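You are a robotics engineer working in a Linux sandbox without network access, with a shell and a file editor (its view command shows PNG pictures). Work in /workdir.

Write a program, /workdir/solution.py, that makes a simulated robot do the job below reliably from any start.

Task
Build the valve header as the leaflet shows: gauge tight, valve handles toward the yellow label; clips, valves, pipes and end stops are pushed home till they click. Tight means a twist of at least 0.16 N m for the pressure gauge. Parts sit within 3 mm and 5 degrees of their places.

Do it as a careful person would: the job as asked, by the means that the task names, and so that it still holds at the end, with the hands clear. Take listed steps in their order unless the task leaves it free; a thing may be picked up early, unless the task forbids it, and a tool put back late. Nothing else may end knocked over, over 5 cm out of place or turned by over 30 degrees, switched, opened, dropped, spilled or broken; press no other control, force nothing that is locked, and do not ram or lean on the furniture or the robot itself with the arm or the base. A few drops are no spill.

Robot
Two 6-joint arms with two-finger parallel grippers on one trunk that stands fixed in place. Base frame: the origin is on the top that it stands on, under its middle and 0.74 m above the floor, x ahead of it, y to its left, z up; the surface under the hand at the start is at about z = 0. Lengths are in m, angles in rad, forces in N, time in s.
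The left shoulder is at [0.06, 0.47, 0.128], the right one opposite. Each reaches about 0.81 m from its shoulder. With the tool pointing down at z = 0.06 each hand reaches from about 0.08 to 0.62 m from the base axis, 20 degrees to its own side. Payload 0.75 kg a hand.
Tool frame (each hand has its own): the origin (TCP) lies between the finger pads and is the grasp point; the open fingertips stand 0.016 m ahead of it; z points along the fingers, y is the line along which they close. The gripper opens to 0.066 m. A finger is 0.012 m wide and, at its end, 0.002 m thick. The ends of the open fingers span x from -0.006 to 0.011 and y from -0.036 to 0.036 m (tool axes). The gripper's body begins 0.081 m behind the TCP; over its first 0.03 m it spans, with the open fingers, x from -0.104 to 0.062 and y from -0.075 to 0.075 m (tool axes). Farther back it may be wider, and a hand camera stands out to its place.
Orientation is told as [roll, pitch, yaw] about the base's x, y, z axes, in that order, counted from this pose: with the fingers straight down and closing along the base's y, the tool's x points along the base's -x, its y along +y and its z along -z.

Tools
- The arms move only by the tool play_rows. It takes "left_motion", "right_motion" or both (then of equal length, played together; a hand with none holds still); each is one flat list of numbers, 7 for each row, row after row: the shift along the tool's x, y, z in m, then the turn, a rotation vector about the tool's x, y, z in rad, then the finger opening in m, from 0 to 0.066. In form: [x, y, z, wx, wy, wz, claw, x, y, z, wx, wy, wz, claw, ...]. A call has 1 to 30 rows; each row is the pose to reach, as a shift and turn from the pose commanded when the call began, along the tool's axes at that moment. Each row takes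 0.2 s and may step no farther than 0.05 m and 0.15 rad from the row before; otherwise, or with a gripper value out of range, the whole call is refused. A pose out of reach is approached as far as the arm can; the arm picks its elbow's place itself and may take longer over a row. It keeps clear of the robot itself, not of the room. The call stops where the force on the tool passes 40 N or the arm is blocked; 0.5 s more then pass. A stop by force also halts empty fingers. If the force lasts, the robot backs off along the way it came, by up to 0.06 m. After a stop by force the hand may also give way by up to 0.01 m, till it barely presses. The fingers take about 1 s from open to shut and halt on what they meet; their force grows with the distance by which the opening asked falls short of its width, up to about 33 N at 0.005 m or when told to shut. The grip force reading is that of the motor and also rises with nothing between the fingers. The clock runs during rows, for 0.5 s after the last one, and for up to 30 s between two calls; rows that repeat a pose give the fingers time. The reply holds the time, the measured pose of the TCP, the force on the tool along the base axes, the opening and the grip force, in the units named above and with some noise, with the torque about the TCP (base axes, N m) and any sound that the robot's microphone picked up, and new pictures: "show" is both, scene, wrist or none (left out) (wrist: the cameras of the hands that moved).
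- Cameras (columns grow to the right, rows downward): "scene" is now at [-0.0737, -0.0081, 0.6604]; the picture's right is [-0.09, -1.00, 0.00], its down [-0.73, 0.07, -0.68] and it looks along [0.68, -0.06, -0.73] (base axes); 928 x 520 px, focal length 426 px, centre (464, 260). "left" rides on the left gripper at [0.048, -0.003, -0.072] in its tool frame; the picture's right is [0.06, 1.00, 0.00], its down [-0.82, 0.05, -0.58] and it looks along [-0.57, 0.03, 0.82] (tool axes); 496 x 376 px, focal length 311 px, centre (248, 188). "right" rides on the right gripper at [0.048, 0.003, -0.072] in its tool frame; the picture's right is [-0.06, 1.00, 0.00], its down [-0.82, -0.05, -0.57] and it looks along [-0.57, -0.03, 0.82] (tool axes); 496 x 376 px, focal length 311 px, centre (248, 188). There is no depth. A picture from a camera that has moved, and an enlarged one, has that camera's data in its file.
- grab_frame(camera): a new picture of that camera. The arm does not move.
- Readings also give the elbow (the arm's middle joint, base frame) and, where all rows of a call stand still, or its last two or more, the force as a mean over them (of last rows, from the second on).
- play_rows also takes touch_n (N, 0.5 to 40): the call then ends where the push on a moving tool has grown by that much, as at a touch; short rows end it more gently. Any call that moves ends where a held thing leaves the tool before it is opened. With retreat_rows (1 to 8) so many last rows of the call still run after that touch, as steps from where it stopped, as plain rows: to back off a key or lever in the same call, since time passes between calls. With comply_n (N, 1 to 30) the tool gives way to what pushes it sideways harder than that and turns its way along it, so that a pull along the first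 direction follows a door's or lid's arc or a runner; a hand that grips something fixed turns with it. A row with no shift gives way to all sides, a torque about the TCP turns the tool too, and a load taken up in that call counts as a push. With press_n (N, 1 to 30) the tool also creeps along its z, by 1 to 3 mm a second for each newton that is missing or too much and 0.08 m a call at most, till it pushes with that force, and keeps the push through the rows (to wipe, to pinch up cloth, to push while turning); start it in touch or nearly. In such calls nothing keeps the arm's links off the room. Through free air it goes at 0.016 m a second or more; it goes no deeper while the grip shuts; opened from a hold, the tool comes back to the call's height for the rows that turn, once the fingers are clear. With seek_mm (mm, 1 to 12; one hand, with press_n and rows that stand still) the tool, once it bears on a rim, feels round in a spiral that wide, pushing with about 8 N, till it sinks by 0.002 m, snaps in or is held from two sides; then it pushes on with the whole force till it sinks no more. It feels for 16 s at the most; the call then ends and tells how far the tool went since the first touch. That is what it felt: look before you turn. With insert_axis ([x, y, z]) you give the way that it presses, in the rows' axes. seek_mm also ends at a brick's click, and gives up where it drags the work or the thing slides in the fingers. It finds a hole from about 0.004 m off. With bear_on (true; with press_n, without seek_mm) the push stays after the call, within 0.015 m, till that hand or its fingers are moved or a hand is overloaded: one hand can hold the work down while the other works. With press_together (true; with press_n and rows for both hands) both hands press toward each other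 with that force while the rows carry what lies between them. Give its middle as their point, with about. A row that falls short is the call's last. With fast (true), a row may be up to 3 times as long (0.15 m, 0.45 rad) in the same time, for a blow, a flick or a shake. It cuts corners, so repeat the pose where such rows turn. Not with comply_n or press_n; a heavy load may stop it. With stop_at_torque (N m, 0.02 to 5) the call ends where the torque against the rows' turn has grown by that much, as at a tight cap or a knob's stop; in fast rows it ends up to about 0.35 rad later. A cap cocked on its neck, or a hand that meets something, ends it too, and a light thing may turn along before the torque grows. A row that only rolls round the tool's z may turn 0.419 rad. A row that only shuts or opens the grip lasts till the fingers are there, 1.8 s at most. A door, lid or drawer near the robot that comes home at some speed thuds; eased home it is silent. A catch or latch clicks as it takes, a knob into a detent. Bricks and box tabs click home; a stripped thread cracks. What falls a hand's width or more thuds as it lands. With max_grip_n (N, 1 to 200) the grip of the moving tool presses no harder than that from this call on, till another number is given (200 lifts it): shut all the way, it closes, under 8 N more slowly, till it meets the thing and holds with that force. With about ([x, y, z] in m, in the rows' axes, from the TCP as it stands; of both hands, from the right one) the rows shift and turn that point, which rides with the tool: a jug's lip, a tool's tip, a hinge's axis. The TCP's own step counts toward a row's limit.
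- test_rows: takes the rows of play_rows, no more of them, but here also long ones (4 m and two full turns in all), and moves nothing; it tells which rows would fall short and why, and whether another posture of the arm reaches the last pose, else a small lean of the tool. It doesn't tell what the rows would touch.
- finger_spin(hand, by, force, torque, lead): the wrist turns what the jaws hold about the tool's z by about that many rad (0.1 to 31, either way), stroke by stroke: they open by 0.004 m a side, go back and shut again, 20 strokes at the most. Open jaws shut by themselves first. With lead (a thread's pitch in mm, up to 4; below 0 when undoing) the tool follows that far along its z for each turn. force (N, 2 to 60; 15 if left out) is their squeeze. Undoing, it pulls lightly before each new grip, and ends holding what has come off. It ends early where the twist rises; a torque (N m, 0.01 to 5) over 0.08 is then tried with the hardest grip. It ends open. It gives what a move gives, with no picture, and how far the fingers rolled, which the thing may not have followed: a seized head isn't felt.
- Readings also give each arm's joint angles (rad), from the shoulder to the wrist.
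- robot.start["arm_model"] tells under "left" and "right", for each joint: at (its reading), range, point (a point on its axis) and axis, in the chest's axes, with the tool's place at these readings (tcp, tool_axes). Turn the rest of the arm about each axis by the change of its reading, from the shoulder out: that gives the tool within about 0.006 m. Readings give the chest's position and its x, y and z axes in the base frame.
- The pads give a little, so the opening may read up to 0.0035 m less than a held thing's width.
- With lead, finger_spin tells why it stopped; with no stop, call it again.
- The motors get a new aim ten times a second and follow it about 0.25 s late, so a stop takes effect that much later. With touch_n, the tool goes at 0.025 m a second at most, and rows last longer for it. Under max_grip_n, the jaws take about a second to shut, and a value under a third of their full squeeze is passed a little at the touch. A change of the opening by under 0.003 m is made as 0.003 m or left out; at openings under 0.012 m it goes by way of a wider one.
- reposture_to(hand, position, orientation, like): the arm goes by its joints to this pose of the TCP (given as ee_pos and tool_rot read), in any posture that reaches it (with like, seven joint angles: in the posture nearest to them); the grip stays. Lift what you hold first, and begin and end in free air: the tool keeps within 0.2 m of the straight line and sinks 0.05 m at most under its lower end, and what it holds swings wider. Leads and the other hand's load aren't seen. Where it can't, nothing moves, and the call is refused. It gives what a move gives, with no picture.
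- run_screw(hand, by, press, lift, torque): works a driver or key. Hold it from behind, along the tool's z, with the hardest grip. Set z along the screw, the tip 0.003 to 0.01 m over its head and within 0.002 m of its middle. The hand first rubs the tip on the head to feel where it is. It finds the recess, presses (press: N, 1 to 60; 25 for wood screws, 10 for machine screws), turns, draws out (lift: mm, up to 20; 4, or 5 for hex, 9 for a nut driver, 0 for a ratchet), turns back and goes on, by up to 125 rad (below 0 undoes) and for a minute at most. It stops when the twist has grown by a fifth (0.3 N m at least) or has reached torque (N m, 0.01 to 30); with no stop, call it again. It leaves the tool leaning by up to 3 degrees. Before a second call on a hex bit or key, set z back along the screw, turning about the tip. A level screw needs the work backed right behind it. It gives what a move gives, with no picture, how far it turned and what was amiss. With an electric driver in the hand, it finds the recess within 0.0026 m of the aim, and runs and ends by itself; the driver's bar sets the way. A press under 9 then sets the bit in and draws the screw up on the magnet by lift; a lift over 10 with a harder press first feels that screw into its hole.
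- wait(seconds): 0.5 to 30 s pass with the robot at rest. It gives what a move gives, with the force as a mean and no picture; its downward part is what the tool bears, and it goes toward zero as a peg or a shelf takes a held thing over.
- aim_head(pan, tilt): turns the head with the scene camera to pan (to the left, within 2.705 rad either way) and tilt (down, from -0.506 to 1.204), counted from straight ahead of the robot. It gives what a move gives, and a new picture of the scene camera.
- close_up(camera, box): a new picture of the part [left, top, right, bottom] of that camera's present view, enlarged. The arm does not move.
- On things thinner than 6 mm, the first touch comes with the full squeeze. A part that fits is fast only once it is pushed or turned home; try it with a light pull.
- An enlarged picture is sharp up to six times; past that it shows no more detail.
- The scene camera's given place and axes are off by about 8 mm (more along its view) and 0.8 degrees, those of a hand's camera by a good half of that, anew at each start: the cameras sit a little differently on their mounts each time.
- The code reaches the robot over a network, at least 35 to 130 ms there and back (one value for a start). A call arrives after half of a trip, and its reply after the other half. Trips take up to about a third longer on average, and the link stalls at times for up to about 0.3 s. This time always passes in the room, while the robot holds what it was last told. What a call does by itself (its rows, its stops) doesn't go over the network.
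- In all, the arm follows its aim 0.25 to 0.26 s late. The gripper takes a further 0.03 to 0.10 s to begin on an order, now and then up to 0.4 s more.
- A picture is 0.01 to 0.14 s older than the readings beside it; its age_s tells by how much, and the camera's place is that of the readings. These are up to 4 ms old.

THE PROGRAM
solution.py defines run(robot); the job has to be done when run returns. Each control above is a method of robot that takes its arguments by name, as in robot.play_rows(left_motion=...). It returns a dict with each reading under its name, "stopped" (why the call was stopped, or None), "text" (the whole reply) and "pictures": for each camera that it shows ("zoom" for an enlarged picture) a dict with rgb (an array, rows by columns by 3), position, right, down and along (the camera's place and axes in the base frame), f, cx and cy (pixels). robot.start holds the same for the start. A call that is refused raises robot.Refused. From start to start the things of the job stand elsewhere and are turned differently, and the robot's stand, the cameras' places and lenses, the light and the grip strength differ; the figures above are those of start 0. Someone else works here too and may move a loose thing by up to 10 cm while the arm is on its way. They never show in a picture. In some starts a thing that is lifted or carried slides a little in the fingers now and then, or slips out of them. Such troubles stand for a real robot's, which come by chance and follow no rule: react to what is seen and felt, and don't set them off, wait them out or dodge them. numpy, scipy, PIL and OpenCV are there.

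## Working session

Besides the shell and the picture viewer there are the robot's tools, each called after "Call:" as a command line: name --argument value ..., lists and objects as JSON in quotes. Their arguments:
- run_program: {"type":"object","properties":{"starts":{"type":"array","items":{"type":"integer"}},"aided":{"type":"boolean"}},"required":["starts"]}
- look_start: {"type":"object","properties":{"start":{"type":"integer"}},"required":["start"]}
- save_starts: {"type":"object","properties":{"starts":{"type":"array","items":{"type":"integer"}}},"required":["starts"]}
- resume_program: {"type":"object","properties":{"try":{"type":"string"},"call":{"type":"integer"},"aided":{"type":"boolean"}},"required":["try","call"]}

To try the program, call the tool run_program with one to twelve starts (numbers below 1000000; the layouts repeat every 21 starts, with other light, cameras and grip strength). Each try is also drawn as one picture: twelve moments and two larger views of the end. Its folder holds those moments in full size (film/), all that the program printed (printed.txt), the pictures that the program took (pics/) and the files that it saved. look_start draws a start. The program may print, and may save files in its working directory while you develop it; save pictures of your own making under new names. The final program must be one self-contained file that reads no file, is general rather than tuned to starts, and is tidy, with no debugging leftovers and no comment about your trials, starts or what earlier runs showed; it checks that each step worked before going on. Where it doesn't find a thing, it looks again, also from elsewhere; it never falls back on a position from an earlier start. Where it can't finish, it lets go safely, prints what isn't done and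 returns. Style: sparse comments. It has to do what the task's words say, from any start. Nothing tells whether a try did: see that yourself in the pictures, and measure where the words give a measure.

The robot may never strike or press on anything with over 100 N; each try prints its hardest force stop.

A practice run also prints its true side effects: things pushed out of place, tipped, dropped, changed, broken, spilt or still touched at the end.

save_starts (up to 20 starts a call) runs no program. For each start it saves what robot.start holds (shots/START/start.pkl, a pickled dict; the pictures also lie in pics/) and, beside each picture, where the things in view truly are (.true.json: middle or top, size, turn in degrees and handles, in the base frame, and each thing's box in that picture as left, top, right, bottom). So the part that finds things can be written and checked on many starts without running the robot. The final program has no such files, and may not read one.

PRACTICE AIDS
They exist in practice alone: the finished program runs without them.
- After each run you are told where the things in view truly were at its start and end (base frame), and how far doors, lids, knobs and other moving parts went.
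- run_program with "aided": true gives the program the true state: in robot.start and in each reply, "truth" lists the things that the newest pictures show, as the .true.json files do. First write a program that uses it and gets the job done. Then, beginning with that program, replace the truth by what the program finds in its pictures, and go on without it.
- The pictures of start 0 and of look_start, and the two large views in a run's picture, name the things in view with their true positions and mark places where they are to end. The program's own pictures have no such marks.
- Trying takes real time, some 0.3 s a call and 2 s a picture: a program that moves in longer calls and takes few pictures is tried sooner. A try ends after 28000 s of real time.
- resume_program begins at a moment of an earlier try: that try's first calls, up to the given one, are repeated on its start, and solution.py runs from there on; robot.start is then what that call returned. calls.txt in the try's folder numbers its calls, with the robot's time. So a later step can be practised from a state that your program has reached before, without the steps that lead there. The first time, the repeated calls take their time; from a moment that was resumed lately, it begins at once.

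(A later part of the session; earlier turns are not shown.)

```bash
cd /workdir; cat src/h_eyes.py; cat src/e_bench.py
```

```text
# ---------------------------------------------------------------- looking

# how far a held part may have slid (mm), swung and rolled (degrees), and by how much better it then has to fit
SWAYS = [(2, .1, 0, 1), (2.5, 6, 0, 1.08), (5, 14, 0, 1.17), (8, 25, 0, 1.25)] + [(3, 4, a, 1.25) for a in (-10, 10, -22, 22)]


class Eyes:
    """Keeps the bench and the hands' true poses up to date from pictures."""

    def __init__(self, robot, bench, hands):
        self.robot, self.bench, self.hands = robot, bench, hands
        self.gain, self.fix = 1., np.eye(4)

    def arms(self):
        return join([hand.shape() for hand in self.hands])

    def scene(self, around, radius):
        view = View(enlarge(self.robot, 'scene', self.wide.T, self.wide, around, radius, 6), self.gain)
        view.T = self.fix @ view.told
        return view

    def tiles(self, x=450., y=230.):
        return [self.scene(np.array([x, side * y, 20]), 165) for side in (1, -1)]

    def find_bench(self):
        """Finds the mount and what stands about, and by them how the scene camera sits."""
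        bench, mount = self.bench, Part('mount', MOUNT, (0, 0, 16), (Z,))
        mount.stuffs = [WHITE]
        for pan, tilt in ((0, .85), (0, .8), (.08, .9), (-.08, .85)):
            picture = self.robot.aim_head(pan=pan, tilt=tilt)['pictures']['scene']
            self.wide, self.fix = View(picture), np.eye(4)
            self.gain = white_balance(self.scene(MIDDLE, 120).raw)
            self.wide, tiles = View(picture, self.gain), self.tiles()
            guesses = [pose(MIDDLE + [x, y, 0]) for x in (-40, 0, 40) for y in range(-160, 161, 40)]
            for _, T in Search(self.wide, Bench(), mount).candidates():
                guesses.append(pose([T[0, 3], T[1, 3], BOARD_TOP], frame(Z, T[:3, 0] * np.sign(T[0, 0]))))
            fit = max((Fit([self.wide], BOARD + MOUNT, T, leeway(10, 1.5), tries=300) for T in guesses), key=lambda f: f.score)
            fit = Fit(tiles, BOARD + MOUNT, fit.T, leeway(3, .3))
            if fit.score > .25:
                break
        else:
            raise Trouble('the mount is not to be seen')
        bench.board = bench.mount = pose([*fit.T[:2, 3], BOARD_TOP], frame(Z, fit.T[:3, 0]))
        bench.table = TABLE + [bench.board[0, 3] - MIDDLE[0], 0]
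        self.fix = bench.board @ inv(fit.T)
        for view in tiles + [self.wide]:
            view.T = self.fix @ view.told
        stands = [Fit([self.wide], LEAFLET, pose([bench.board[0, 3] - x, y, 0]), leeway([12, 12, .5], [.1, .1, 3]), tries=200)
                  for x in (230, 260) for y in range(-120, 181, 25)]
        bench.clutter = [LEAFLET.at(max(stands, key=lambda f: f.score).T)]
        score, T = Search(self.wide, bench, Part('tray', TRAY, (0, 0, 13), (Z,))).find()
        if score > .25:
            bench.clutter.append(TRAY.at(T))
        for colour, x in HOLDER_X.items():
            bench[colour + ' pipe'].T = bench.board @ pose([x, 235, 0])
        self.survey(tiles)

    def spot(self, view, part, hidden, T, enough):
        """Looks for a part in a hand's view, first where it is thought to be; None if it is not there."""
        thought, known = T, part.centre(T)
        search = Search(view, self.bench, part, hidden, known)

        def likeliest(T, propped=()):
            fits = [(*search.polish(A, 3), 0) for A in search.variants(T)] + [(*fit, .25) for fit in propped]
            found = [(score, search.explained(A), A, toll + .3 * (norm(part.centre(A) - known) > 35)) for score, A, toll in fits]
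            return max(found, key=lambda f: f[0] + f[1] / 20 - f[3])[:3]

        score, edges, T = likeliest(T, search.propped(T, self.wide.eye) if part.kind == 'header' else ())
        better, A = search.find() if score < enough else (0, None)
        if A is not None:
            better, more, A = likeliest(A) if part.kind == 'header' else (better, search.explained(A), A)
            turned = part.kind == 'header' and norm(gap(A, T)[1]) > 1
            if better > score + .12 * (unlike(part, A, T) > 1) + .13 * turned and more > edges:
                score, T = better, A
        return T if score > .25 or edges > 9 else self.spot_faint(view, part, hidden, thought)

    def spot_faint(self, view, part, hidden, T):
        """Looks for a part of one material at its known place, by whatever colour it has in this light."""
        if len(part.stuffs) == 1:
            view.learn(part.stuffs[0], part.shape.at(T), hidden)
            search = Search(view, self.bench, part, hidden, part.centre(T))
            score, T = search.polish(T, 3)
            if score > .42 and search.explained(T) > 4:
                return T

    def ends(self, view, part, T, hidden):
        """The pose T as the twin nearest to the known one, unless a valve's collars or the gauge's dial tell otherwise."""
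        twins = [np.eye(4), LOOKALIKE[part.kind]] if part.kind in LOOKALIKE else part.twins
        if part.T is None:
            part.lead = 0.
        else:
            T = max(T @ np.array(twins), key=lambda A: np.trace(A[:3, :3].T @ part.T[:3, :3]))
        if part.kind not in LOOKALIKE:
            return T
        others = self.bench.shape(part).near(part.centre(T), 90) + hidden
        if part.kind == 'gauge':
            poses, lead = T @ np.array(twins), part.lead + self.dial(view, T, others)
        else:
            S = leeway([1, 1, .3], [1.5, 1.5, 2])
            fits = [Fit([view], part.shape, T @ A, S, others, part.middle, tries=150) for A in twins]
            poses, lead = [fit.T for fit in fits], part.lead + fits[0].score - fits[1].score
        part.lead = abs(lead)
        return poses[int(lead < 0)]

    def dial(self, view, T, others):
        """How the gauge's face in view agrees with the pose T, from -1 to 1: the dial is printed and the back blank."""
        toward = unit(view.eye - apply(T, 45 * Z)) @ T[:3, 0]
        y, z = np.mgrid[-14:14.1:.5, -14:14.1:.5]
        P = apply(T, np.c_[np.full(y.size, 11 * np.sign(toward)), y.ravel(), 45 + z.ravel()])
        uv = view.project(P)
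        seen = view.inside(uv) & (others.cast(view.eye, P)[1] > .95)
        rgb = view.rgb()
        face = sample(rgb[..., 1], uv.reshape(*y.shape, 2))
        ink = (cv2.medianBlur(np.uint8(255 * face), 13) / 255 - face).ravel() > .15 * exposure(rgb)
        return (2 * ramp(np.mean(ink & seen), .01, .05) - 1) * seen.mean() ** 4 * np.sign(toward) * ramp(abs(toward), .25, .5)

    def note(self, part, T, eye):
        raised = part.foot(T) > RAISED or part.kind == 'pipe' and abs(T[2, 2]) > .9
        part.T = T if raised else self.bench.settled(part, T, part.centre(T) - eye)

    def survey(self, tiles=None):
        """Looks for all loose parts with the scene camera."""
        tiles, hidden = tiles or self.tiles(), self.arms()
        loose = [p for p in self.bench.parts if not p.home and all(hand.held is not p for hand in self.hands)]
        for part in loose:
            if part.T is not None and part.foot(part.T) < RAISED:
                view = min(tiles, key=lambda v: norm(v.project(part.centre()) - v.size / 2))
                search = Search(view, self.bench, part, hidden)
                if search.visible(part.T) > .5 and search.polish(part.T)[0] < FOUND:
                    part.forget()
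        for part in loose:
            if part.T is None:
                part.hints = [part.last] * (part.last is not None) + self.scan(tiles, part, hidden)
                self.inspect(part, part.hints)
        lost = [part for part in loose if part.T is None]
        corners = lost and self.tiles(290., 370.)
        for part in lost:
            hints = self.scan(corners, part, hidden)
            self.inspect(part, hints)
            part.hints += hints[:1]

    def scan(self, views, part, hidden):
        found = [f for view in views for f in Search(view, self.bench, part, hidden).candidates() if f[0] > .2]
        return [T for _, T in sorted(found, key=lambda f: -f[0])[:3]]

    def inspect(self, part, poses, hand=None):
        """Close looks at where a part may be, from the head or from a hand."""
        look, hidden = (hand.view, self.carried(hand)) if hand else (self.scene, self.arms())
        found = [(FOUND, None, None)]
        for T in poses:
            view = look(part.centre(T), part.radius + 25)
            search = Search(view, self.bench, part, hidden, part.centre(T))
            score, T = surest([search.polish(T, 3), search.find()])
            if score < SURE and part.kind == 'header' and not hand and T is not None:
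                score, T = surest([(score, T), search.tumbled(T)])
            if score > SURE or score > FOUND and all(norm(part.centre(T) - p) > 25 for p in part.missed):
                found.append((score, T, view))
            if score > SURE:
                break
        _, T, view = surest(found)
        if T is not None:
            self.note(part, self.ends(view, part, T, hidden), view.eye)

    def seated(self, part):
        """Whether the head sees a part sit straight where it was put; if not, it is taken as it lies, or as lost."""
        spot, arms = part.centre(), self.arms()
        view = self.scene(spot, part.radius + 30)
        around = self.bench.shape(part).near(spot, part.radius + 60)
        sight = Fit([view], around, np.eye(4), leeway(1.5, .1), arms + part.shape.at(part.T), spot, tries=250)
        view.T = inv(sight.T) @ view.T
        S = leeway([.4, 1.5, 2], [1, .5, .1]) if part.kind == 'header' else leeway([1, 1, 3], [7, 7, 5])
        fit = Fit([view], part.shape, part.T, S, arms + around, part.middle, tries=500)
        if fit.score < .22:
            return part.forget()
        if fit.T[2, 2] < np.cos((1.5 if part.kind == 'header' else 10) * DEG) or fit.T[2, 3] > part.T[2, 3] + 7:
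            part.T = fit.T
            return False
        if part.kind == 'gauge' and self.dial(view, part.T, arms + around) < -.5:
            part.T = part.T @ LOOKALIKE['gauge']
            return False
        if part.kind == 'header':
            part.T = shifted(part.T, np.clip(fit.T[1, 3] - part.T[1, 3], -2.5, 2.5) * Y)
        return True

    def leans(self):
        """Sees how the fitted valves, with all that is on them, lean in their play."""
        spot, arms = apply(self.bench['header'].T, [0, SPIGOT_Y['white'], 70]), self.arms()
        view = self.scene(spot, 85)
        around = self.bench.shape().near(spot, 110)
        sight = Fit([view], around.only(around.stuff != WOOD), np.eye(4), leeway([1.5, 1.5, 4], .6, view.T), arms, spot, tries=250)
        view.T = inv(sight.T) @ view.T
        for colour in COLOURS:
            stack = [p for p in self.bench.parts if p.home and p.colour == colour]
            fit = Fit([view], join([p.shape.at(p.T) for p in stack]), np.eye(4), leeway(.25, [1.5, 1.5, .1]),
                      arms + self.bench.shape(*stack).near(spot, 110), self.bench[colour + ' valve'].T[:3, 3], tries=250)
            for part in stack if fit.score > .25 else ():
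                part.T = fit.T @ part.T

    def facing(self, hand, valve):
        """Sees from a hand which way a fitted valve faces."""
        self.locate(hand)
        view, hidden = hand.view(valve.centre(), valve.radius), self.carried(hand) + self.bench.shape(valve).near(valve.centre(), 90)
        T = Fit([view], valve.shape, valve.T, leeway(1.2, [1, 1, .1]), hidden, tries=200).T
        valve.T = pose(valve.T[:3, 3], frame(Z, self.handle(view, valve, T, hidden)[:3, 0]))

    def carried(self, hand):
        shape = finger_shape(hand.width).at(hand.pose())
        return shape + (hand.held and hand.held.shape.at(hand.pose() @ inv(hand.grip)))

    def locate(self, hand, view=None, without=None):
        """Corrects the hand's pose by what its camera shows of the bench."""
        view = view or hand.view()
        T, S = hand.pose(), hand.leeway()
        view.T = T @ hand.lens
        world = self.bench.shape(hand.held, without).near(T[:3, 3], 450)
        rough = np.abs(S[:3]).max() > 4
        fits = [Fit([view], world, np.eye(4), S, self.carried(hand), T[:3, 3], tries=1200 if rough else 400) for _ in range(1 + 2 * rough)]
        fit = max(fits, key=lambda f: f.score)
        if fit.score > .2 and fit.count > 40:
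            hand.correct(inv(fit.T) @ T, 4 * fit.cov + np.diag([.3] * 3 + [.1 * DEG] * 3) ** 2)
            view.T = hand.pose() @ hand.lens
        return view

    def calibrate(self, hand, shots):
        """From pictures with joint angles and openings: how the camera sits on the hand, then the arm's errors."""
        hand.gain = white_balance(np.concatenate([picture['rgb'] for picture, _, _ in shots]))
        views = [View(picture, hand.gain) for picture, _, _ in shots]
        fingers = [finger_shape(width, False) for _, _, width in shots]
        for view in views:
            view.T = hand.told_lens
        shifts = [Fit([view], shape, np.eye(4), leeway(5, .2)).T[:3, 3] for view, shape in zip(views, fingers)]
        T, S = pose(np.median(shifts, 0)), leeway(1.5, .3)
        for view, shape in zip(views, fingers):
            fit = Fit([view], shape, T, S, search=False)
            T, S = fit.T, np.linalg.cholesky(2 * fit.cov)
        hand.lens, hand.wide = inv(T) @ hand.told_lens, views[0]
        now = hand.q, hand.width
        for view, (_, hand.q, hand.width) in zip(views, shots):
            self.locate(hand, view)
        hand.q, hand.width = now

    def refit_grip(self, hand, views, sways=SWAYS):
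        """Finds how the held part sits in the fingers; that it has turned there is believed only where it shows well."""
        part, T = hand.held, hand.pose()
        others = hand.shape() + self.bench.shape(part).near(T[:3, 3], 120)
        snug = part.round and abs(hand.grip[2, 1]) < .5
        if snug:
            hand.square_grip()
        pad, fits = apply(hand.grip, PAD), []
        rolls = hand.width < {'header': 20, 'valve': 27}.get(part.kind, 0)
        doubt = {'stop': 4, 'clip': 3 if hand.width > 40 else 1}.get(part.kind, 1)
        for shift, spin, roll, toll in sways:
            if roll and (not rolls or surest(fits)[1].score > .35):
                break
            cant = 4 if roll else .6 if snug else 1.5
            S = leeway([shift, .15 if snug else .6, shift], [cant, spin, cant], T)
            fit = Fit(views, part.shape, T @ inv(hand.grip) @ turn(roll * DEG * Z, pad), S, others, pad)
            fits.append(((fit.explained + 12) / toll ** doubt, fit))
            if fit.score > .5:
                break
        _, fit = surest(fits)
        if fit.score > .15:
            hand.grip = inv(fit.T) @ T
        return fit

    def handle(self, view, valve, T, hidden):
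        """The valve's pose T, turned about its axis to where the handle shows."""
        shape, others = handle_shape(COLOURS[valve.colour]), hidden + valve.shape.only(valve.shape.c[:, 0] < 5).at(T)
        fits = [Fit([view], shape, T @ turn(a * DEG * Z), leeway(.2, [.1, .1, 2], T), others, 31 * Z, False) for a in range(-15, 16, 3)]
        turns = np.array([gap(T, fit.T)[1] @ T[:3, 2] for fit in fits])
        merit = np.array([fit.score for fit in fits]) - .4 * turns ** 2
        return T @ turn(turns[merit.argmax()] * (merit.max() > .08) * Z)

    def check_grip(self, hand):
        part = hand.held
        return self.refit_grip(hand, [hand.view(part.centre(hand.pose() @ inv(hand.grip)), part.radius + 8)]).score

    def held_pose(self, hand, spot, reach):
        """The held part's pose against what lies within reach of a spot, seen from the hand and from the head."""
        part = hand.held
        target = self.bench.shape(part).near(spot, reach + 30)
        target = target.only(target.stuff != WOOD)
        near, far = hand.view(spot + 6 * Z, max(reach, 45)), self.scene(spot + 15 * Z, reach + 20)
        aim = Fit([near], target, np.eye(4), leeway(1.2, .3), self.carried(hand), spot, tries=250)
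        off, cov = (aim.T, 2 * aim.cov) if aim.score > .2 else (np.eye(4), aim.S @ aim.S.T)
        arms = hand.other.shape() + hand.shape(inv(off) @ hand.pose())
        sight = Fit([far], target, np.eye(4), leeway(1.5, .1), arms + part.shape.at(hand.pose() @ inv(hand.grip)), spot, tries=250)
        far.T = off @ inv(sight.T) @ far.T
        self.refit_grip(hand, [near] + [far] * (sight.score > .2))
        grip = self.refit_grip(hand, [near], [(1, .1, 0, 1)])
        if part.kind == 'valve':
            hand.grip = inv(self.handle(near, part, hand.pose() @ inv(hand.grip), grip.others)) @ hand.pose()
        T = hand.pose() @ inv(hand.grip)
        if sight.score > .2:
            cov = cov + moved_cov(grip.cov, spot - grip.about) * 2 + np.diag([.3] * 3 + [.3 * DEG] * 3) ** 2
            fit = Fit([far], part.shape, T, np.linalg.cholesky(cov), (arms + target).at(off), apply(inv(T), spot), tries=250)
            if fit.score > .2:
                T = fit.T
        return inv(off) @ T, grip.score


# ---------------------------------------------------------------- the bench

TABLE = np.array([[200., -570], [695, 570]])
FOUND, SURE = .48, .65


class Bench:
    """Where everything is, as last seen."""

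    def __init__(self):
        self.board = self.mount = None
        self.table, self.clutter = TABLE, []
        self.parts = make_parts()

    def __getitem__(self, name):
        return next(p for p in self.parts if p.name == name)

    def base(self):
        return None if self.board is None else BOARD.at(self.board) + MOUNT.at(self.mount)

    def shape(self, *without):
        placed = [p.shape.at(p.T) for p in self.parts if p.T is not None and p not in without]
        return join([self.base()] + self.clutter + placed)

    def ground(self, P):
        if self.board is None:
            return BOARD_TOP + 0 * P[..., 0]
        x, y, _ = apply(inv(self.board), P).T
        on_board = (BOARD_X[0] < x) & (x < BOARD_X[1]) & (np.abs(y) < BOARD_Y)
        return np.where((np.abs(x) < 55) & (np.abs(y) < 170), MOUNT_TOP, BOARD_TOP * on_board)

    def on_table(self, p, slack=0):
        inside = (p[:2] > self.table[0] - slack).all() and (p[:2] < self.table[1] + slack).all()
        return inside and (self.ground(p) > 0 or all(leaflet.gaps(p) > 25 for leaflet in self.clutter[:1]))

    def straddles(self, part, T):
        return np.ptp(self.ground(apply(T, part.skin))) > 0

    def tipped(self, part, T):
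        """How a part at T comes to rest, hanging over an edge if need be."""
        for _ in range(3):
            c, P = part.centre(T), apply(T, part.skin)
            lift = np.c_[np.ones(len(P)), np.cross(P - c, Z)[:, :2]]
            z, *w = linprog([1, 0, 0], -lift, P[:, 2] - self.ground(P), bounds=[(None, None), (-.2, .2), (-.2, .2)]).x
            T = shifted(turn([*w, 0], c) @ T, z * Z)
        return T

    def settled(self, part, T, ray):
        """The pose T, slid along the line of sight till the part lies on what is under it."""
        under = self.base().only(self.base().kind == BOX).near(part.centre(T), part.radius + 40)
        step = ray / abs(ray[2])
        P = apply(T, part.skin)
        for s in np.arange(P[:, 2].min() + 1, -30, -.5):
            if under.distance(P + s * step).min(initial=9) > (-3.5 if s > P[:, 2].min() else -1.3):
                break
        return shifted(T, (s - 1) * step)


class Search:
    """Looks for a part in one view, by the colours that the known things leave unexplained."""

    def __init__(self, view, bench, part, hidden=None, near=None):
        self.view, self.bench, self.part, self.near = view, bench, part, near
        self.known = join([bench.shape(part), hidden])
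        self.cell = max(1.4, part.radius / 22)
        far = view.depth(view.on_level(view.size / 2, 20)) if near is None else max(view.depth(near), 60)
        self.scale = max(1., self.cell * view.f / far)
        size = tuple(np.round(view.size / self.scale).astype(int))
        cells = (np.dstack(np.meshgrid(*map(np.arange, size))) + .5) * self.scale
        P = view.on_level(cells, 25)[..., :2]
        table = (view.rays(cells)[..., 2] < 0) & (P > bench.table[0] - 60).all(-1) & (P < bench.table[1] + 60).all(-1) | (near is not None)
        self.maps = {s: cv2.resize(view.map(s), size, interpolation=cv2.INTER_AREA) * table for s in part.stuffs}
        self.free = np.ones(size[::-1], np.float32)
        if self.known is not None:
            k = self.known
            top = k.hulls()[..., 2].max(1)
            flat = (k.stuff == WOOD) | ((top < BOARD_TOP + 18) & (k.half.max(1) > 60) & (k.half.max(1) < 200))
            self.free -= view.paint(k.only(~flat), self.scale)
            for s in self.maps:
                same = ((k.stuff == s) | ((s == GREY) & (k.stuff == BLACK))) & ~(flat & (part.kind == 'header'))
                self.maps[s] *= self.free * (1 - cv2.dilate(view.paint(k.only(same), self.scale), np.ones((3, 3))))
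        self.any = np.max(list(self.maps.values()), 0)

    def seeds(self):
        view, near, blur = self.view, self.near, self.part.radius / self.cell / 2.5
        # the header may hide its spigots
        maps = [cv2.GaussianBlur(m, (0, 0), blur) for m in self.maps.values()]
        heat = np.prod(maps, 0) ** (1 / len(maps)) + .1 * maps[0] * (self.part.kind == 'header')
        if len(self.maps) == 1:
            heat = heat - cv2.GaussianBlur(self.any, (0, 0), 2.5 * blur)
        rows, columns = np.nonzero((heat == cv2.dilate(heat, np.ones((int(3 * blur) | 1,) * 2))) & (heat > .02))
        out = []
        for i in np.argsort(-heat[rows, columns]):
            uv = (np.array([columns[i], rows[i]]) + .5) * self.scale - .5
            p = view.on_level(uv, 25)
            if view.rays(uv)[2] < 0 and self.bench.on_table(p, self.part.radius / 4) and (near is None or norm((p - near)[:2]) < self.part.radius + 15):
                out.append(uv)
        return out[:4]

    def match(self, T, reach):
        """How well the colours agree with the part at T, at the best shift within reach cells."""
        view, shape = self.view, self.part.shape.at(T)
        uv = (view.project(shape.hulls().reshape(-1, 3)) + .5) / self.scale - .5
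        lo = np.maximum(np.floor(uv.min(0)) - 3, -reach).astype(int)
        hi = np.minimum(np.ceil(uv.max(0)) + 4, np.array(self.free.shape[::-1]) + reach).astype(int)
        if (hi - lo).min() < 4:
            return -1., np.zeros(2)
        grid = np.dstack(np.meshgrid(np.arange(lo[0], hi[0]), np.arange(lo[1], hi[1])))
        first, far = shape.cast(view.eye, view.eye + view.rays((grid.reshape(-1, 2) + .5) * self.scale - .5))
        label = np.where(np.isfinite(far), shape.stuff[first], -1).reshape(grid.shape[:2])
        inside = (label >= 0) & (label < WOOD)
        rim = (cv2.dilate((label >= 0).astype(np.uint8), np.ones((7, 7))) > 0) & (label < 0)

        def total(image, template):
            window = cv2.warpAffine(image, np.c_[np.eye(2), reach - lo], tuple(hi - lo + 2 * reach), flags=cv2.INTER_NEAREST)
            return cv2.matchTemplate(window, template.astype(np.float32), cv2.TM_CCORR)

        score = sum(total(m, label == s) for s, m in self.maps.items()) - .25 * total(self.free, inside)
        shown = inside.sum() if reach else .3 * inside.sum() + .7 * total(self.free, inside)
        score = score / (shown + 1) - .6 * total(self.any, rim) / (rim.sum() + 1)
        _, best, _, at = cv2.minMaxLoc(score.astype(np.float32))
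        return best, (np.array(at) - reach) * self.scale

    def placed(self, rest, uv):
        height = self.part.centre(rest)[2]
        level = self.bench.ground(self.view.on_level(uv, BOARD_TOP + height))
        return shifted(rest, self.view.on_level(uv, level + height) - height * Z)

    def variants(self, T):
        """T, and how else the part may lie and look much the same: by an edge, or one spigot on."""
        part, out = self.part, [T]
        ray = part.centre(T) - self.view.eye
        if part.kind == 'header':
            levels = [shifted(T, (z - part.foot(T)) * ray / ray[2]) for z in (0, BOARD_TOP, MOUNT_TOP) if abs(z - part.foot(T)) > 8]
            out += [A for A in levels if abs(self.bench.ground(apply(A, part.skin)).max() - part.foot(A)) < 1]
            return [A @ pose(y * Y) for A in out for y in (0, -55, 55)]
        T = turn(part.lean(T), part.centre(T)) @ T
        for v in [0 * X] + [by * way for by in (9, -9, 18, -18) for way in (X, Y)]:
            if self.bench.straddles(part, shifted(T, v)):
                levels = [shifted(T, (z - part.foot(T)) * Z) for z in (0, BOARD_TOP)]
                for A in levels + [shifted(self.bench.tipped(part, shifted(T, v)), -v)]:
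                    A = shifted(A, (part.centre(A) - part.centre(T))[2] * (ray / ray[2] - Z))
                    if all(angle(A[2, :3], B[2, :3]) > 5 * DEG or abs(part.foot(A) - part.foot(B)) > 10 for B in out):
                        out.append(A)
        return out

    def polish(self, T, shift=2., spin=7., tilt=1.5):
        tilt = max(tilt, 7 * (self.part.radius < 100 and norm(self.part.lean(T)) > 5 * DEG))
        return self.rated(T, leeway([shift, shift, .3 if self.view.eye[2] > 500 else 1.2], [tilt, tilt, spin]))

    def rated(self, T, S):
        """The part's pose within a leeway of T, and how sure that is."""
        fit = Fit([self.view], self.part.shape, T, S, self.known, self.part.middle, tries=200)
        return fit.score + .6 * self.match(fit.T, 0)[0] - .002 * fit.x @ fit.x - self.oddness(fit.T, T), fit.T

    def oddness(self, T, guess):
        """How far a pose leans, above all unexpectedly, lies inside other things or hangs in the air."""
        part, lean = self.part, norm(self.part.lean(T))
        leaning = [.06, .11] @ ramp(np.array([lean, min(lean, angle(T[2, :3], guess[2, :3]))]), 4 * DEG, 10 * DEG)
        if self.known is None or part.kind == 'pipe':
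            return leaning
        inside = self.known.near(part.centre(T), part.radius).distance(apply(T, part.skin)).min(0, initial=0)
        return leaning + 1.5 * ramp(inside, -3, -6).mean() + .15 * (9 < part.foot(T) - self.bench.ground(part.centre(T)) < 19)

    def visible(self, T):
        P = apply(T, self.part.skin)
        return np.mean((self.known.cast(self.view.eye, P)[1] > .985) & self.view.inside(self.view.project(P)))

    def candidates(self):
        """The best pose at each likely place, the surest first."""
        step = 7.5 if self.part.radius > 100 else 15
        places = []
        for uv in self.seeds():
            matches = [(*self.match(self.placed(rest, uv), 16), rest) for rest in self.part.lying(step)]
            places.append(sorted(((s, self.placed(rest, uv + shift)) for s, shift, rest in matches), key=lambda g: -g[0]))
        least, out = max([.08] + [.4 * guesses[0][0] for guesses in places]), []
        for guesses in places:
            chosen = []
            for score, T in guesses:
                alike = [C for C in chosen if norm(C[2, :3] - T[2, :3]) < .1]
                if score > max(least, .55 * guesses[0][0]) and len(alike) < 2 and all(unlike(self.part, T, C) > 1 for C in chosen):
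                    chosen.append(T)
            poses = [A for i, T in enumerate(chosen) for A in (self.variants(T) if i < 3 else [T])]
            out.append(surest(self.polish(T, self.cell * 1.5, step / 2) for T in poses))
        return sorted((f for f in out if f[1] is not None and self.bench.on_table(self.part.centre(f[1]))), key=lambda f: -f[0])

    def find(self):
        """The surest pose; a part that fits badly may lean on something."""
        score, T = surest(self.candidates())
        if .2 < score < .6:
            leaning = surest(self.polish(T, 3, 10, 14) for _ in range(3))
            if leaning[0] > score:
                return leaning
        return score, T

    def tumbled(self, T):
        """The surest pose of the header along the same line as T, however rolled and on whatever it has fallen."""
        ray, matches = self.part.centre(T) - self.view.eye, []
        level = unit(np.cross(np.cross(ray, T[:3, 1]), Z))
        slopes = [(z, 0) for z in (33, 47, 59, 73, 85)] + [(z, a * way) for z, a in ((42, 5), (56, 10), (70, 16)) for way in (-1, 1)]
        for flip, roll, (z, slope) in itertools.product((-1, 1), np.arange(-2, 3) * PI / 4, slopes):
            rising = unit(ray - ray @ level * level)
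            along = flip * unit(level + np.tan(slope * DEG) * rising / rising[2])
            R = frame(along, np.cross(along, Z))[:, [0, 2, 1]] * [1, 1, -1]
            A = pose(T[:3, 3] + (z - T[2, 3]) * ray / ray[2], R @ rot(roll * Y))
            score, shift = self.match(A, 5)
            uv = self.view.project(A[:3, 3])
            matches.append((score, shifted(A, self.view.on_level(uv + shift, z) - A[:3, 3])))
        best = sorted(matches, key=lambda m: -m[0])[:10]
        return surest(self.rated(A, leeway([3, 3, 4], [2.5, 9, 2.5], A)) for _, A in best)

    def propped(self, T, eye):
        """Poses along the line of sight by which T was found, for a part that lies on a peg or a holder."""
        ray = self.part.centre(T) - eye
        return [self.rated(shifted(T, z * ray / ray[2]), leeway([3, 3, 7], 2.5, frame(ray, Y))) for z in (-14, 0, 14)]

    def explained(self, T):
        """How much of the picture's edges a pose accounts for."""
        return Fit([self.view], self.part.shape, T, leeway(.2, .2), self.known, self.part.middle, False).explained


def surest(found):
    return max(found, key=lambda f: f[0], default=(0., None))


def unlike(part, A, B):
    """How far two poses of a part differ; 1 is 10 mm or 35 degrees."""
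    turned = np.arccos(np.clip((np.einsum('ij,nij->n', A[:3, :3], (B @ part.twins)[:, :3, :3]).max() - 1) / 2, -1, 1))
    return max(norm(part.centre(A) - part.centre(B)) / 10, turned / (35 * DEG))
```

```bash
cd /workdir; ls runs/073_start405 | grep -E '^[op]0(17[0-9]|19[0-9]|20[0-9])'; python3 dev/mont.py view/a.png 4 1 runs/073_start405/o0175_heldA0.jpg runs/073_start405/o0175_heldB0.jpg runs/073_start405/o0194_heldA0.jpg runs/073_start405/o0194_heldB0.jpg; sed -n '/^\[\(1[8-9][0-9]\|2[0-2][0-9]\)\]/p' runs/073_start407/log.txt | cut -c1-170 | head -60; grep -n "gauge" src/b_parts.py src/g_plan.py
```

```text
o0171_grip0.jpg
o0172_loc0.jpg
o0175_heldA0.jpg
o0175_heldB0.jpg
o0191_heldA0.jpg
o0191_heldB0.jpg
o0194_heldA0.jpg
o0194_heldB0.jpg
o0208_seat0.jpg
p0171_zoom.png
p0172_left.png
p0174_zoom.png
p0175_zoom.png
p0190_zoom.png
p0191_zoom.png
p0193_zoom.png
p0194_zoom.png
p0208_zoom.png
p0209_zoom.png
[180]   locate left 0.28 n29 [-0.9 -0.1 -0.2][-0.2  0.2  0.1]
[181]   spot gauge [ 0.3  1.  -1.7][ 0.2 -0.2  2.3]
[181]   ends gauge lead 2.00
[182]     slide [-0.9  1.5  0.2][0.  0.3 0. ] F [-6.6  3.8 -0.8] load 0.0
[183]   locate left 0.14 n13 [-0.6  0.4 -0.2][-0.   0.2  0. ]
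[184]   spot gauge [-0.  -0.4 -0.1][-0.1  0.3 -0.3]
[184]   ends gauge lead 3.00
[185]     slide [ 0.4 -3.2  1.7][-0.1 -0.3 -0.3] F [-6.2  3.4 -1.9] load 0.0
[186]     slide [ 0.4 -3.4  1.6][-0.1 -0.3 -0.6] F [ 1.3 -0.5 -0.2] load 0.0
[187]     jaws 0 -> 49.0 28.1
[188]     slide [-0.8 -0.3 -2.7][-0.   0.3  0. ] F [ 1.2 -0.8 -1.9] load 0.7
[189]   grip 0.45 w49.0 [ 0.6  0.2 -0.1][ 0.2 -0.   0.1] 
[189]  put True [426.  131.9  76. ] z [ 8.3  0.1 -5.6] 0s
[192]   grip 0.42 w49.0 [0. 0. 0.][ 0.1 -0.   0.1] 
[193]   locate left 0.37 n49 [ 0.5 -0.3  0.9][ 0.3 -0.  -0.1]
[194]     slide [ 0.4  0.3 -0.8][0.1 0.  0.1] F [-1.5  3.4 -4.7] load 0.7
[196]   held 0.41 off [-0.   0.3 -1.3] tilt [-0. -0.] yaw -0.5 dgrip [ 0.  0. -0.][ 0.3 -0.   0.2] 
[197]     tap [0. 0.] -> [-0.  -2.2  3.3] F [-0.9 -0.1  2.3]
[198]     tap [0.  0.5] -> [ 0.8 -1.7  3.7] F [-1.3  2.6  0.4]
[199]     tap [-0.3  1.4] -> [ 0.1 -1.5  3.3] F [-1.4  2.3 -0.8]
[200]     tap [-0.3  1.9] -> [2.3 0.9 5.4] F [-0.3  1.   1.1]
[201]     tap [-1.2  1.7] -> [-0.6 -1.1  3.7] F [-0.4  2.7 -1.1]
[202]     tap [-0.8  2.6] -> [1.7 1.3 5.3] F [0.9 0.  2.9]
[203]     tap [-1.7  2.4] -> [-0.6 -1.1  3.8] F [ 1.2 -2.8 -0.7]
[204]     tap [-1.6  2.9] -> [-0.4 -0.3  4.3] F [ 1.4 -2.2 -1.3]
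[205]     tap [-1.6  3.8] -> [0.4 2.6 5.5] F [-1.1  2.  -0.4]
[205] NOTE feel gauge False 9
[206]     slide [ 0.7 -1.6  0.7][-0.3 -0.1 -0.2] F [ 2.7 -4.7 -1.4] load 0.7
[208]   grip 0.43 w49.0 [-0.  -0.1 -0.2][ 0.1  0.  -0.1] 
[209]   locate left 0.37 n51 [ 0.  -0.1  0.1][ 0.1  0.  -0. ]
[210]     slide [-0.4 -0.3  0. ][-0.2 -0.1  0.1] F [-0.5  1.7 -2.5] load 0.7
[212]   held 0.41 off [-1.7  0.8 -1. ] tilt [-0.3  0.3] yaw -0.4 dgrip [ 0.   0.1 -0. ][-0.1  0.   0. ] 
[213]     slide [-1.1 -0.3  0.3][ 0.2 -0.1 -0.4] F [-1.1 -0.1 -2.2] load 0.7
[215]   held 0.40 off [-0.7 -0.8  0.2] tilt [-0.1 -0.2] yaw -0.7 dgrip [ 0. -0.  0.][0.1 0.  0.1] 
[216]     tap [-0.8  1.2] -> [2.1 0.2 4.8] F [ 0.5 -1.8  1. ]
[217]     tap [-1.3  1.6] -> [-1.9 -0.9 -1.3] F [ 1.7 -5.3 -2.2]
[217] NOTE feel gauge True 2
[218]     slide [ 0.3 -0.   0.1][-0.2  0.   0.1] F [ 2.1 -3.7 -0.8] load 0.7
[219]     jaws 62.5 -> 62.9 0.1
[220]     slide [0.3 0.1 1.7][-0. -0. -0.] F [ 0.2 -0.3 -0.5] load 0.0
[222] NOTE seated gauge True 0.36 0.41 [ 2.9 -0.5 -1.1][-0.7 -4.1 -0.2] 
[224]   locate left 0.24 n370 [1.4 0.1 0. ][-0.  -0.2  0.1]
[225]   spot gauge [-0.3  0.5 -2.7][-0.  -0.9  0.5]
[225]   ends gauge lead 3.00
[226]     slide [ 0.2  1.4 -0.6][ 0.1 -0.   0.1] F [ 2.5 -2.1 -0.7] load 0.0
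[227]   locate left 0.22 n338 [ 0.4  0.7 -0. ][0.1 0.  0.2]
[228]   spot gauge [-0.7 -0.3  0.4][-0.   0.5  0.6]
[228]   ends gauge lead 3.00
[229]     slide [-1.  -0.7  2.8][-0.1 -0.1 -0.1] F [ 3.9 -3.3  1.6] load 0.0
src/b_parts.py:47:def gauge_shape():
src/b_parts.py:88:LOOKALIKE = {'valve': UPEND['valve'], 'gauge': turn(PI * Z, .4 * X)}
src/b_parts.py:97:        self.weight = {'header': 5.3, 'gauge': .7, 'valve': .4}.get(self.kind, .1)
src/b_parts.py:151:    parts.append(Part('gauge', gauge_shape(), 38 * Z, (Z, X, -X)))
src/g_plan.py:11:DEPTH = {'header': 26., 'clip': 7.5, 'gauge': 6., 'valve': 16.5, 'pipe': 18.5, 'stop': 15.5}
src/g_plan.py:54:        elif part.kind == 'gauge':
```

View /workdir/view/a.png

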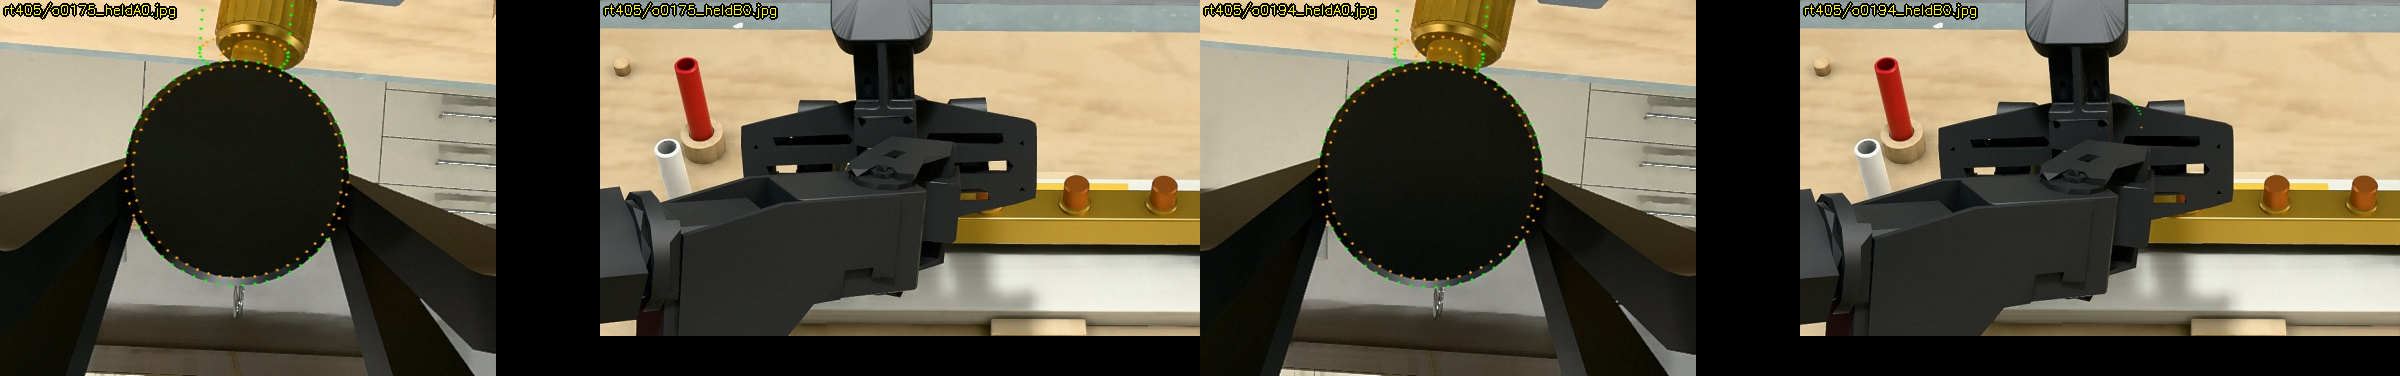

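```bash
cd /workdir; ls runs/073_start405 | grep -E '^o01[5-7][0-9]'; python3 dev/mont.py view/a.png 4 .9 runs/073_start405/o0161_spot.jpg runs/073_start405/o0164_spot.jpg runs/073_start405/o0168_grip0.jpg runs/073_start405/o0171_grip0.jpg runs/073_start407/o0184_spot.jpg runs/073_start407/o0189_grip0.jpg runs/073_start407/o0192_grip0.jpg runs/073_start407/o0196_heldA0.jpg; sed -n 40,60p src/b_parts.py; sed -n 1,100p src/g_plan.py
```

```text
o0160_loc0.jpg
o0161_spot.jpg
o0163_loc0.jpg
o0164_spot.jpg
o0168_grip0.jpg
o0171_grip0.jpg
o0172_loc0.jpg
o0175_heldA0.jpg
o0175_heldB0.jpg
    return Shape(s)


def clip_shape():
    return Shape([box(22.35, 9.8, (13, 18.5), GREY)] + [box((20 * a, 22.8 * a), 9.8, (0, 13), GREY) for a in (-1, 1)])


def gauge_shape():
    return Shape([rod(10.7, 0, 15.5, BRASS), rod(5.4, 15.5, 21, BRASS), rod(25, -8.5, 12, BLACK, 45 * Z, X),
                  rod(23, -10.5, -8, BLACK, 45 * Z, X), rod(23, 11, 12.2, PLAIN, 45 * Z, X)])


def valve_shape(c):
    return Shape([rod(12, .7, 16.8, c), rod(11.3, 0, 1, c), rod(11.3, 16.8, 43.8, BRASS), rod(12, 43.8, 61.3, c),
                  rod(11.3, 61, 62, c), rod(4.8, 10, 19, BRASS, 30 * Z, X), box((18.3, 25), 5.1, (12.6, 47.2), c),
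                  ring(7.8, 0, c), ring(7.8, 62, c)])


def handle_shape(c):
    """The valve's handle with its rounded edges."""
    edges = [rod(2, 18, 24.2, c, np.array([0, y, z]), X) for y in (-3, 3) for z in (15, 45)]


# ---------------------------------------------------------------- grips and plans

PAD, TIP = np.array([3., 0, 7]), np.array([3., 0, 15])
BACK, SPARE, SNUG = 55., 12., 7.
SPINE = np.outer(np.linspace(-156, 138, 50), Y)
REGRIP, HARD = 6., 20.
SLIDE, LIFT, PLACE = range(3)
# how far over its seat a part meets the rim
DEPTH = {'header': 26., 'clip': 7.5, 'gauge': 6., 'valve': 16.5, 'pipe': 18.5, 'stop': 15.5}


class Grips:
    """Tool poses in a part's axes, as kinds by twins, with their widths and costs; firm ones will do to fit it."""

    def __init__(self, part):
        rows = []
        for centre, across, width, cost, firm, *shallow in self.pinches(part):
            along = unit(np.cross(across, -Z if abs(across[2]) < .9 else X))
            base = np.c_[along, across, np.cross(along, across)]
            for pitch in np.arange(-180, 180, 7.5 if part.kind == 'valve' else 5.625 if part.round else 11.25):
                for flip in (0, PI)[:1 if part.round and abs(across[2]) < .9 else 2]:
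                    R = base @ rot(pitch * DEG * Y) @ rot(flip * Z)
                    rows.append((pose(centre - R @ (PAD + sum(shallow) * Z), R), width, cost, firm))
        T, self.width, self.cost, self.firm = (np.array(a) for a in zip(*rows))
        free = np.ones(len(T), bool)
        for back in (0, 8, 18, 32):
            P = hand_points(T @ pose(-back * Z), np.minimum(self.width + SPARE, OPEN))
            free &= (part.shape.gaps(P) - HAND[:, 4] - WARY[:len(HAND)] / 2).min(1) > .3
        faces = np.array([(x, s, 15 - b, .1 * b + 1.3) for b in (-2, 2, 6, 12, 20, 30) for s in (-1, 1)
                          for x in np.linspace(-3.5 - .36 * b, 9.5 + .25 * b, 5)])
        P = np.tile(faces[:, :3], (len(T), 1, 1))
        P[..., 1] *= self.width[:, None] / 2 + faces[:, 3]
        P = P @ np.swapaxes(T[:, :3, :3], 1, 2) + T[:, None, :3, 3]
        free &= part.shape.gaps(P).min(1) > 0
        self.width, self.cost, self.firm = self.width[free], self.cost[free], self.firm[free]
        self.T = part.twins @ T[free, None]

    @staticmethod
    def pinches(part):
        p = lambda *v: np.array(v, float)
        if part.kind == 'header':
            yield p(0, -5, 1), X, 25.4, 0, True
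            yield from ((p(0, y, 0), Z, 25.4, 2 + y / 4, False) for y in (0, 4))
            yield from ((p(0, 4, 0), rot(a * DEG * Y) @ Z, 31, 7, False) for a in (-14, 14))
            yield from ((p(0, -23, 27.5), heading(a * DEG), 15.8, 3, True) for a in range(0, 180, 15))
        elif part.kind == 'clip':
            yield p(0, 0, 12), X, 45, 0, True
            yield p(0, 0, 15), Y, 20, 1.5, False
            yield from ((p(0, 0, z), X, 45, 2, False, 4) for z in (5, 9))
            yield from ((p(0, 0, 15), heading((90 + a) * DEG), 20 + .65 * abs(a), 2 + abs(a) / 10, False) for a in (-32, -16, 16, 32))
            yield from ((p(15, 0, 15), heading((90 + a) * DEG), 20 + .5 * abs(a), 5 + abs(a) / 10, False, 2) for a in range(-32, 33, 16))
        elif part.kind == 'gauge':
            yield p(.8, 0, 45), Y, 50, 0, True
            yield p(.8, 0, 50), X, 22.5, 0, True
            yield from ((p(.8, 0, 45), rot(a * DEG * X) @ Y, 50, abs(a) / 30, True) for a in (-50, -25, 25, 50))
            yield from ((p(0, 0, 8), heading(a * DEG), 21.4, 4, False) for a in (60, 90, 120))
        elif part.kind == 'valve':
            yield from ((p(0, 0, 31) + 6.6 * heading(a * DEG), heading(a * DEG), 37.3, 0, True) for a in (-16.3, 0, 16.3))
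            yield from ((p(0, 0, z), Y, 23, .5, True) for z in (24, 38))
            yield from ((p(0, 0, z), heading(a * DEG), 24, 2.5, z > 31) for z in (6, 55) for a in range(15, 180, 30))
            yield from ((p(0, 0, z), heading(a * DEG), 24, 4, False, 4) for z in (7, 54) for a in (-42, -9, 9, 42))
            yield p(0, 0, 31), Z, 62, 9, False
        elif part.kind == 'pipe':
            yield from ((p(0, 0, z), Y, 16, cost, True) for z, cost in ((55, 0), (70, .3)))
        else:
            yield from ((p(0, 0, z), Y, 24, cost, True) for z, cost in ((12.5, 0), (8, .5)))
            yield p(0, 0, 11), Z, 22, 2, False
            yield p(0, 0, 16), Y, 24, 3, False, 4


def clearance(obstacles, P, radii, reach=25.):
    """Least gap between balls (poses by balls by 3) and the obstacles or the table, for each pose."""
    least = np.minimum(P[..., 2] - radii, reach)
    lo, hi = obstacles.hulls().min(1), obstacles.hulls().max(1)
    flat, r = P.reshape(-1, 3), np.broadcast_to(radii, P.shape[:-1]).ravel()
    least = least.ravel()
    pad = (r + reach)[:, None]
    upper, lower = flat + pad, flat - pad
    for k in np.flatnonzero((lo < upper.max(0)).all(1) & (hi > lower.min(0)).all(1)):
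        i = np.flatnonzero(upper[:, 1] > lo[k, 1])
        i = i[(lower[i] < hi[k]).all(1) & (upper[i] > lo[k]).all(1)]
        if len(i):
            least[i] = np.minimum(least[i], obstacles.only([k]).distance(flat[i])[0] - r[i])
    return least.reshape(P.shape[:-1]).min(-1)


def lift_of(part):
    return max(DEPTH[part.kind] + 12, 22)


def free_spots(bench, part):
    """For each zone of the table, its level spots with room round a part's middle, the best first."""
    tall = bench.shape(part)
    tall = tall.only(tall.hulls()[..., 2].max(1) > BOARD_TOP + 3)
    spots = np.array([(x, y, 0.) for x in np.arange(300, 601, 20) for y in np.arange(-480, 481, 20)])
    spots[:, 2] = bench.ground(spots)
    margin = min(part.radius, 40) + 22
    level = np.all([bench.ground(spots + margin * heading(a)) == spots[:, 2] for a in np.arange(8) * PI / 4], 0)
```

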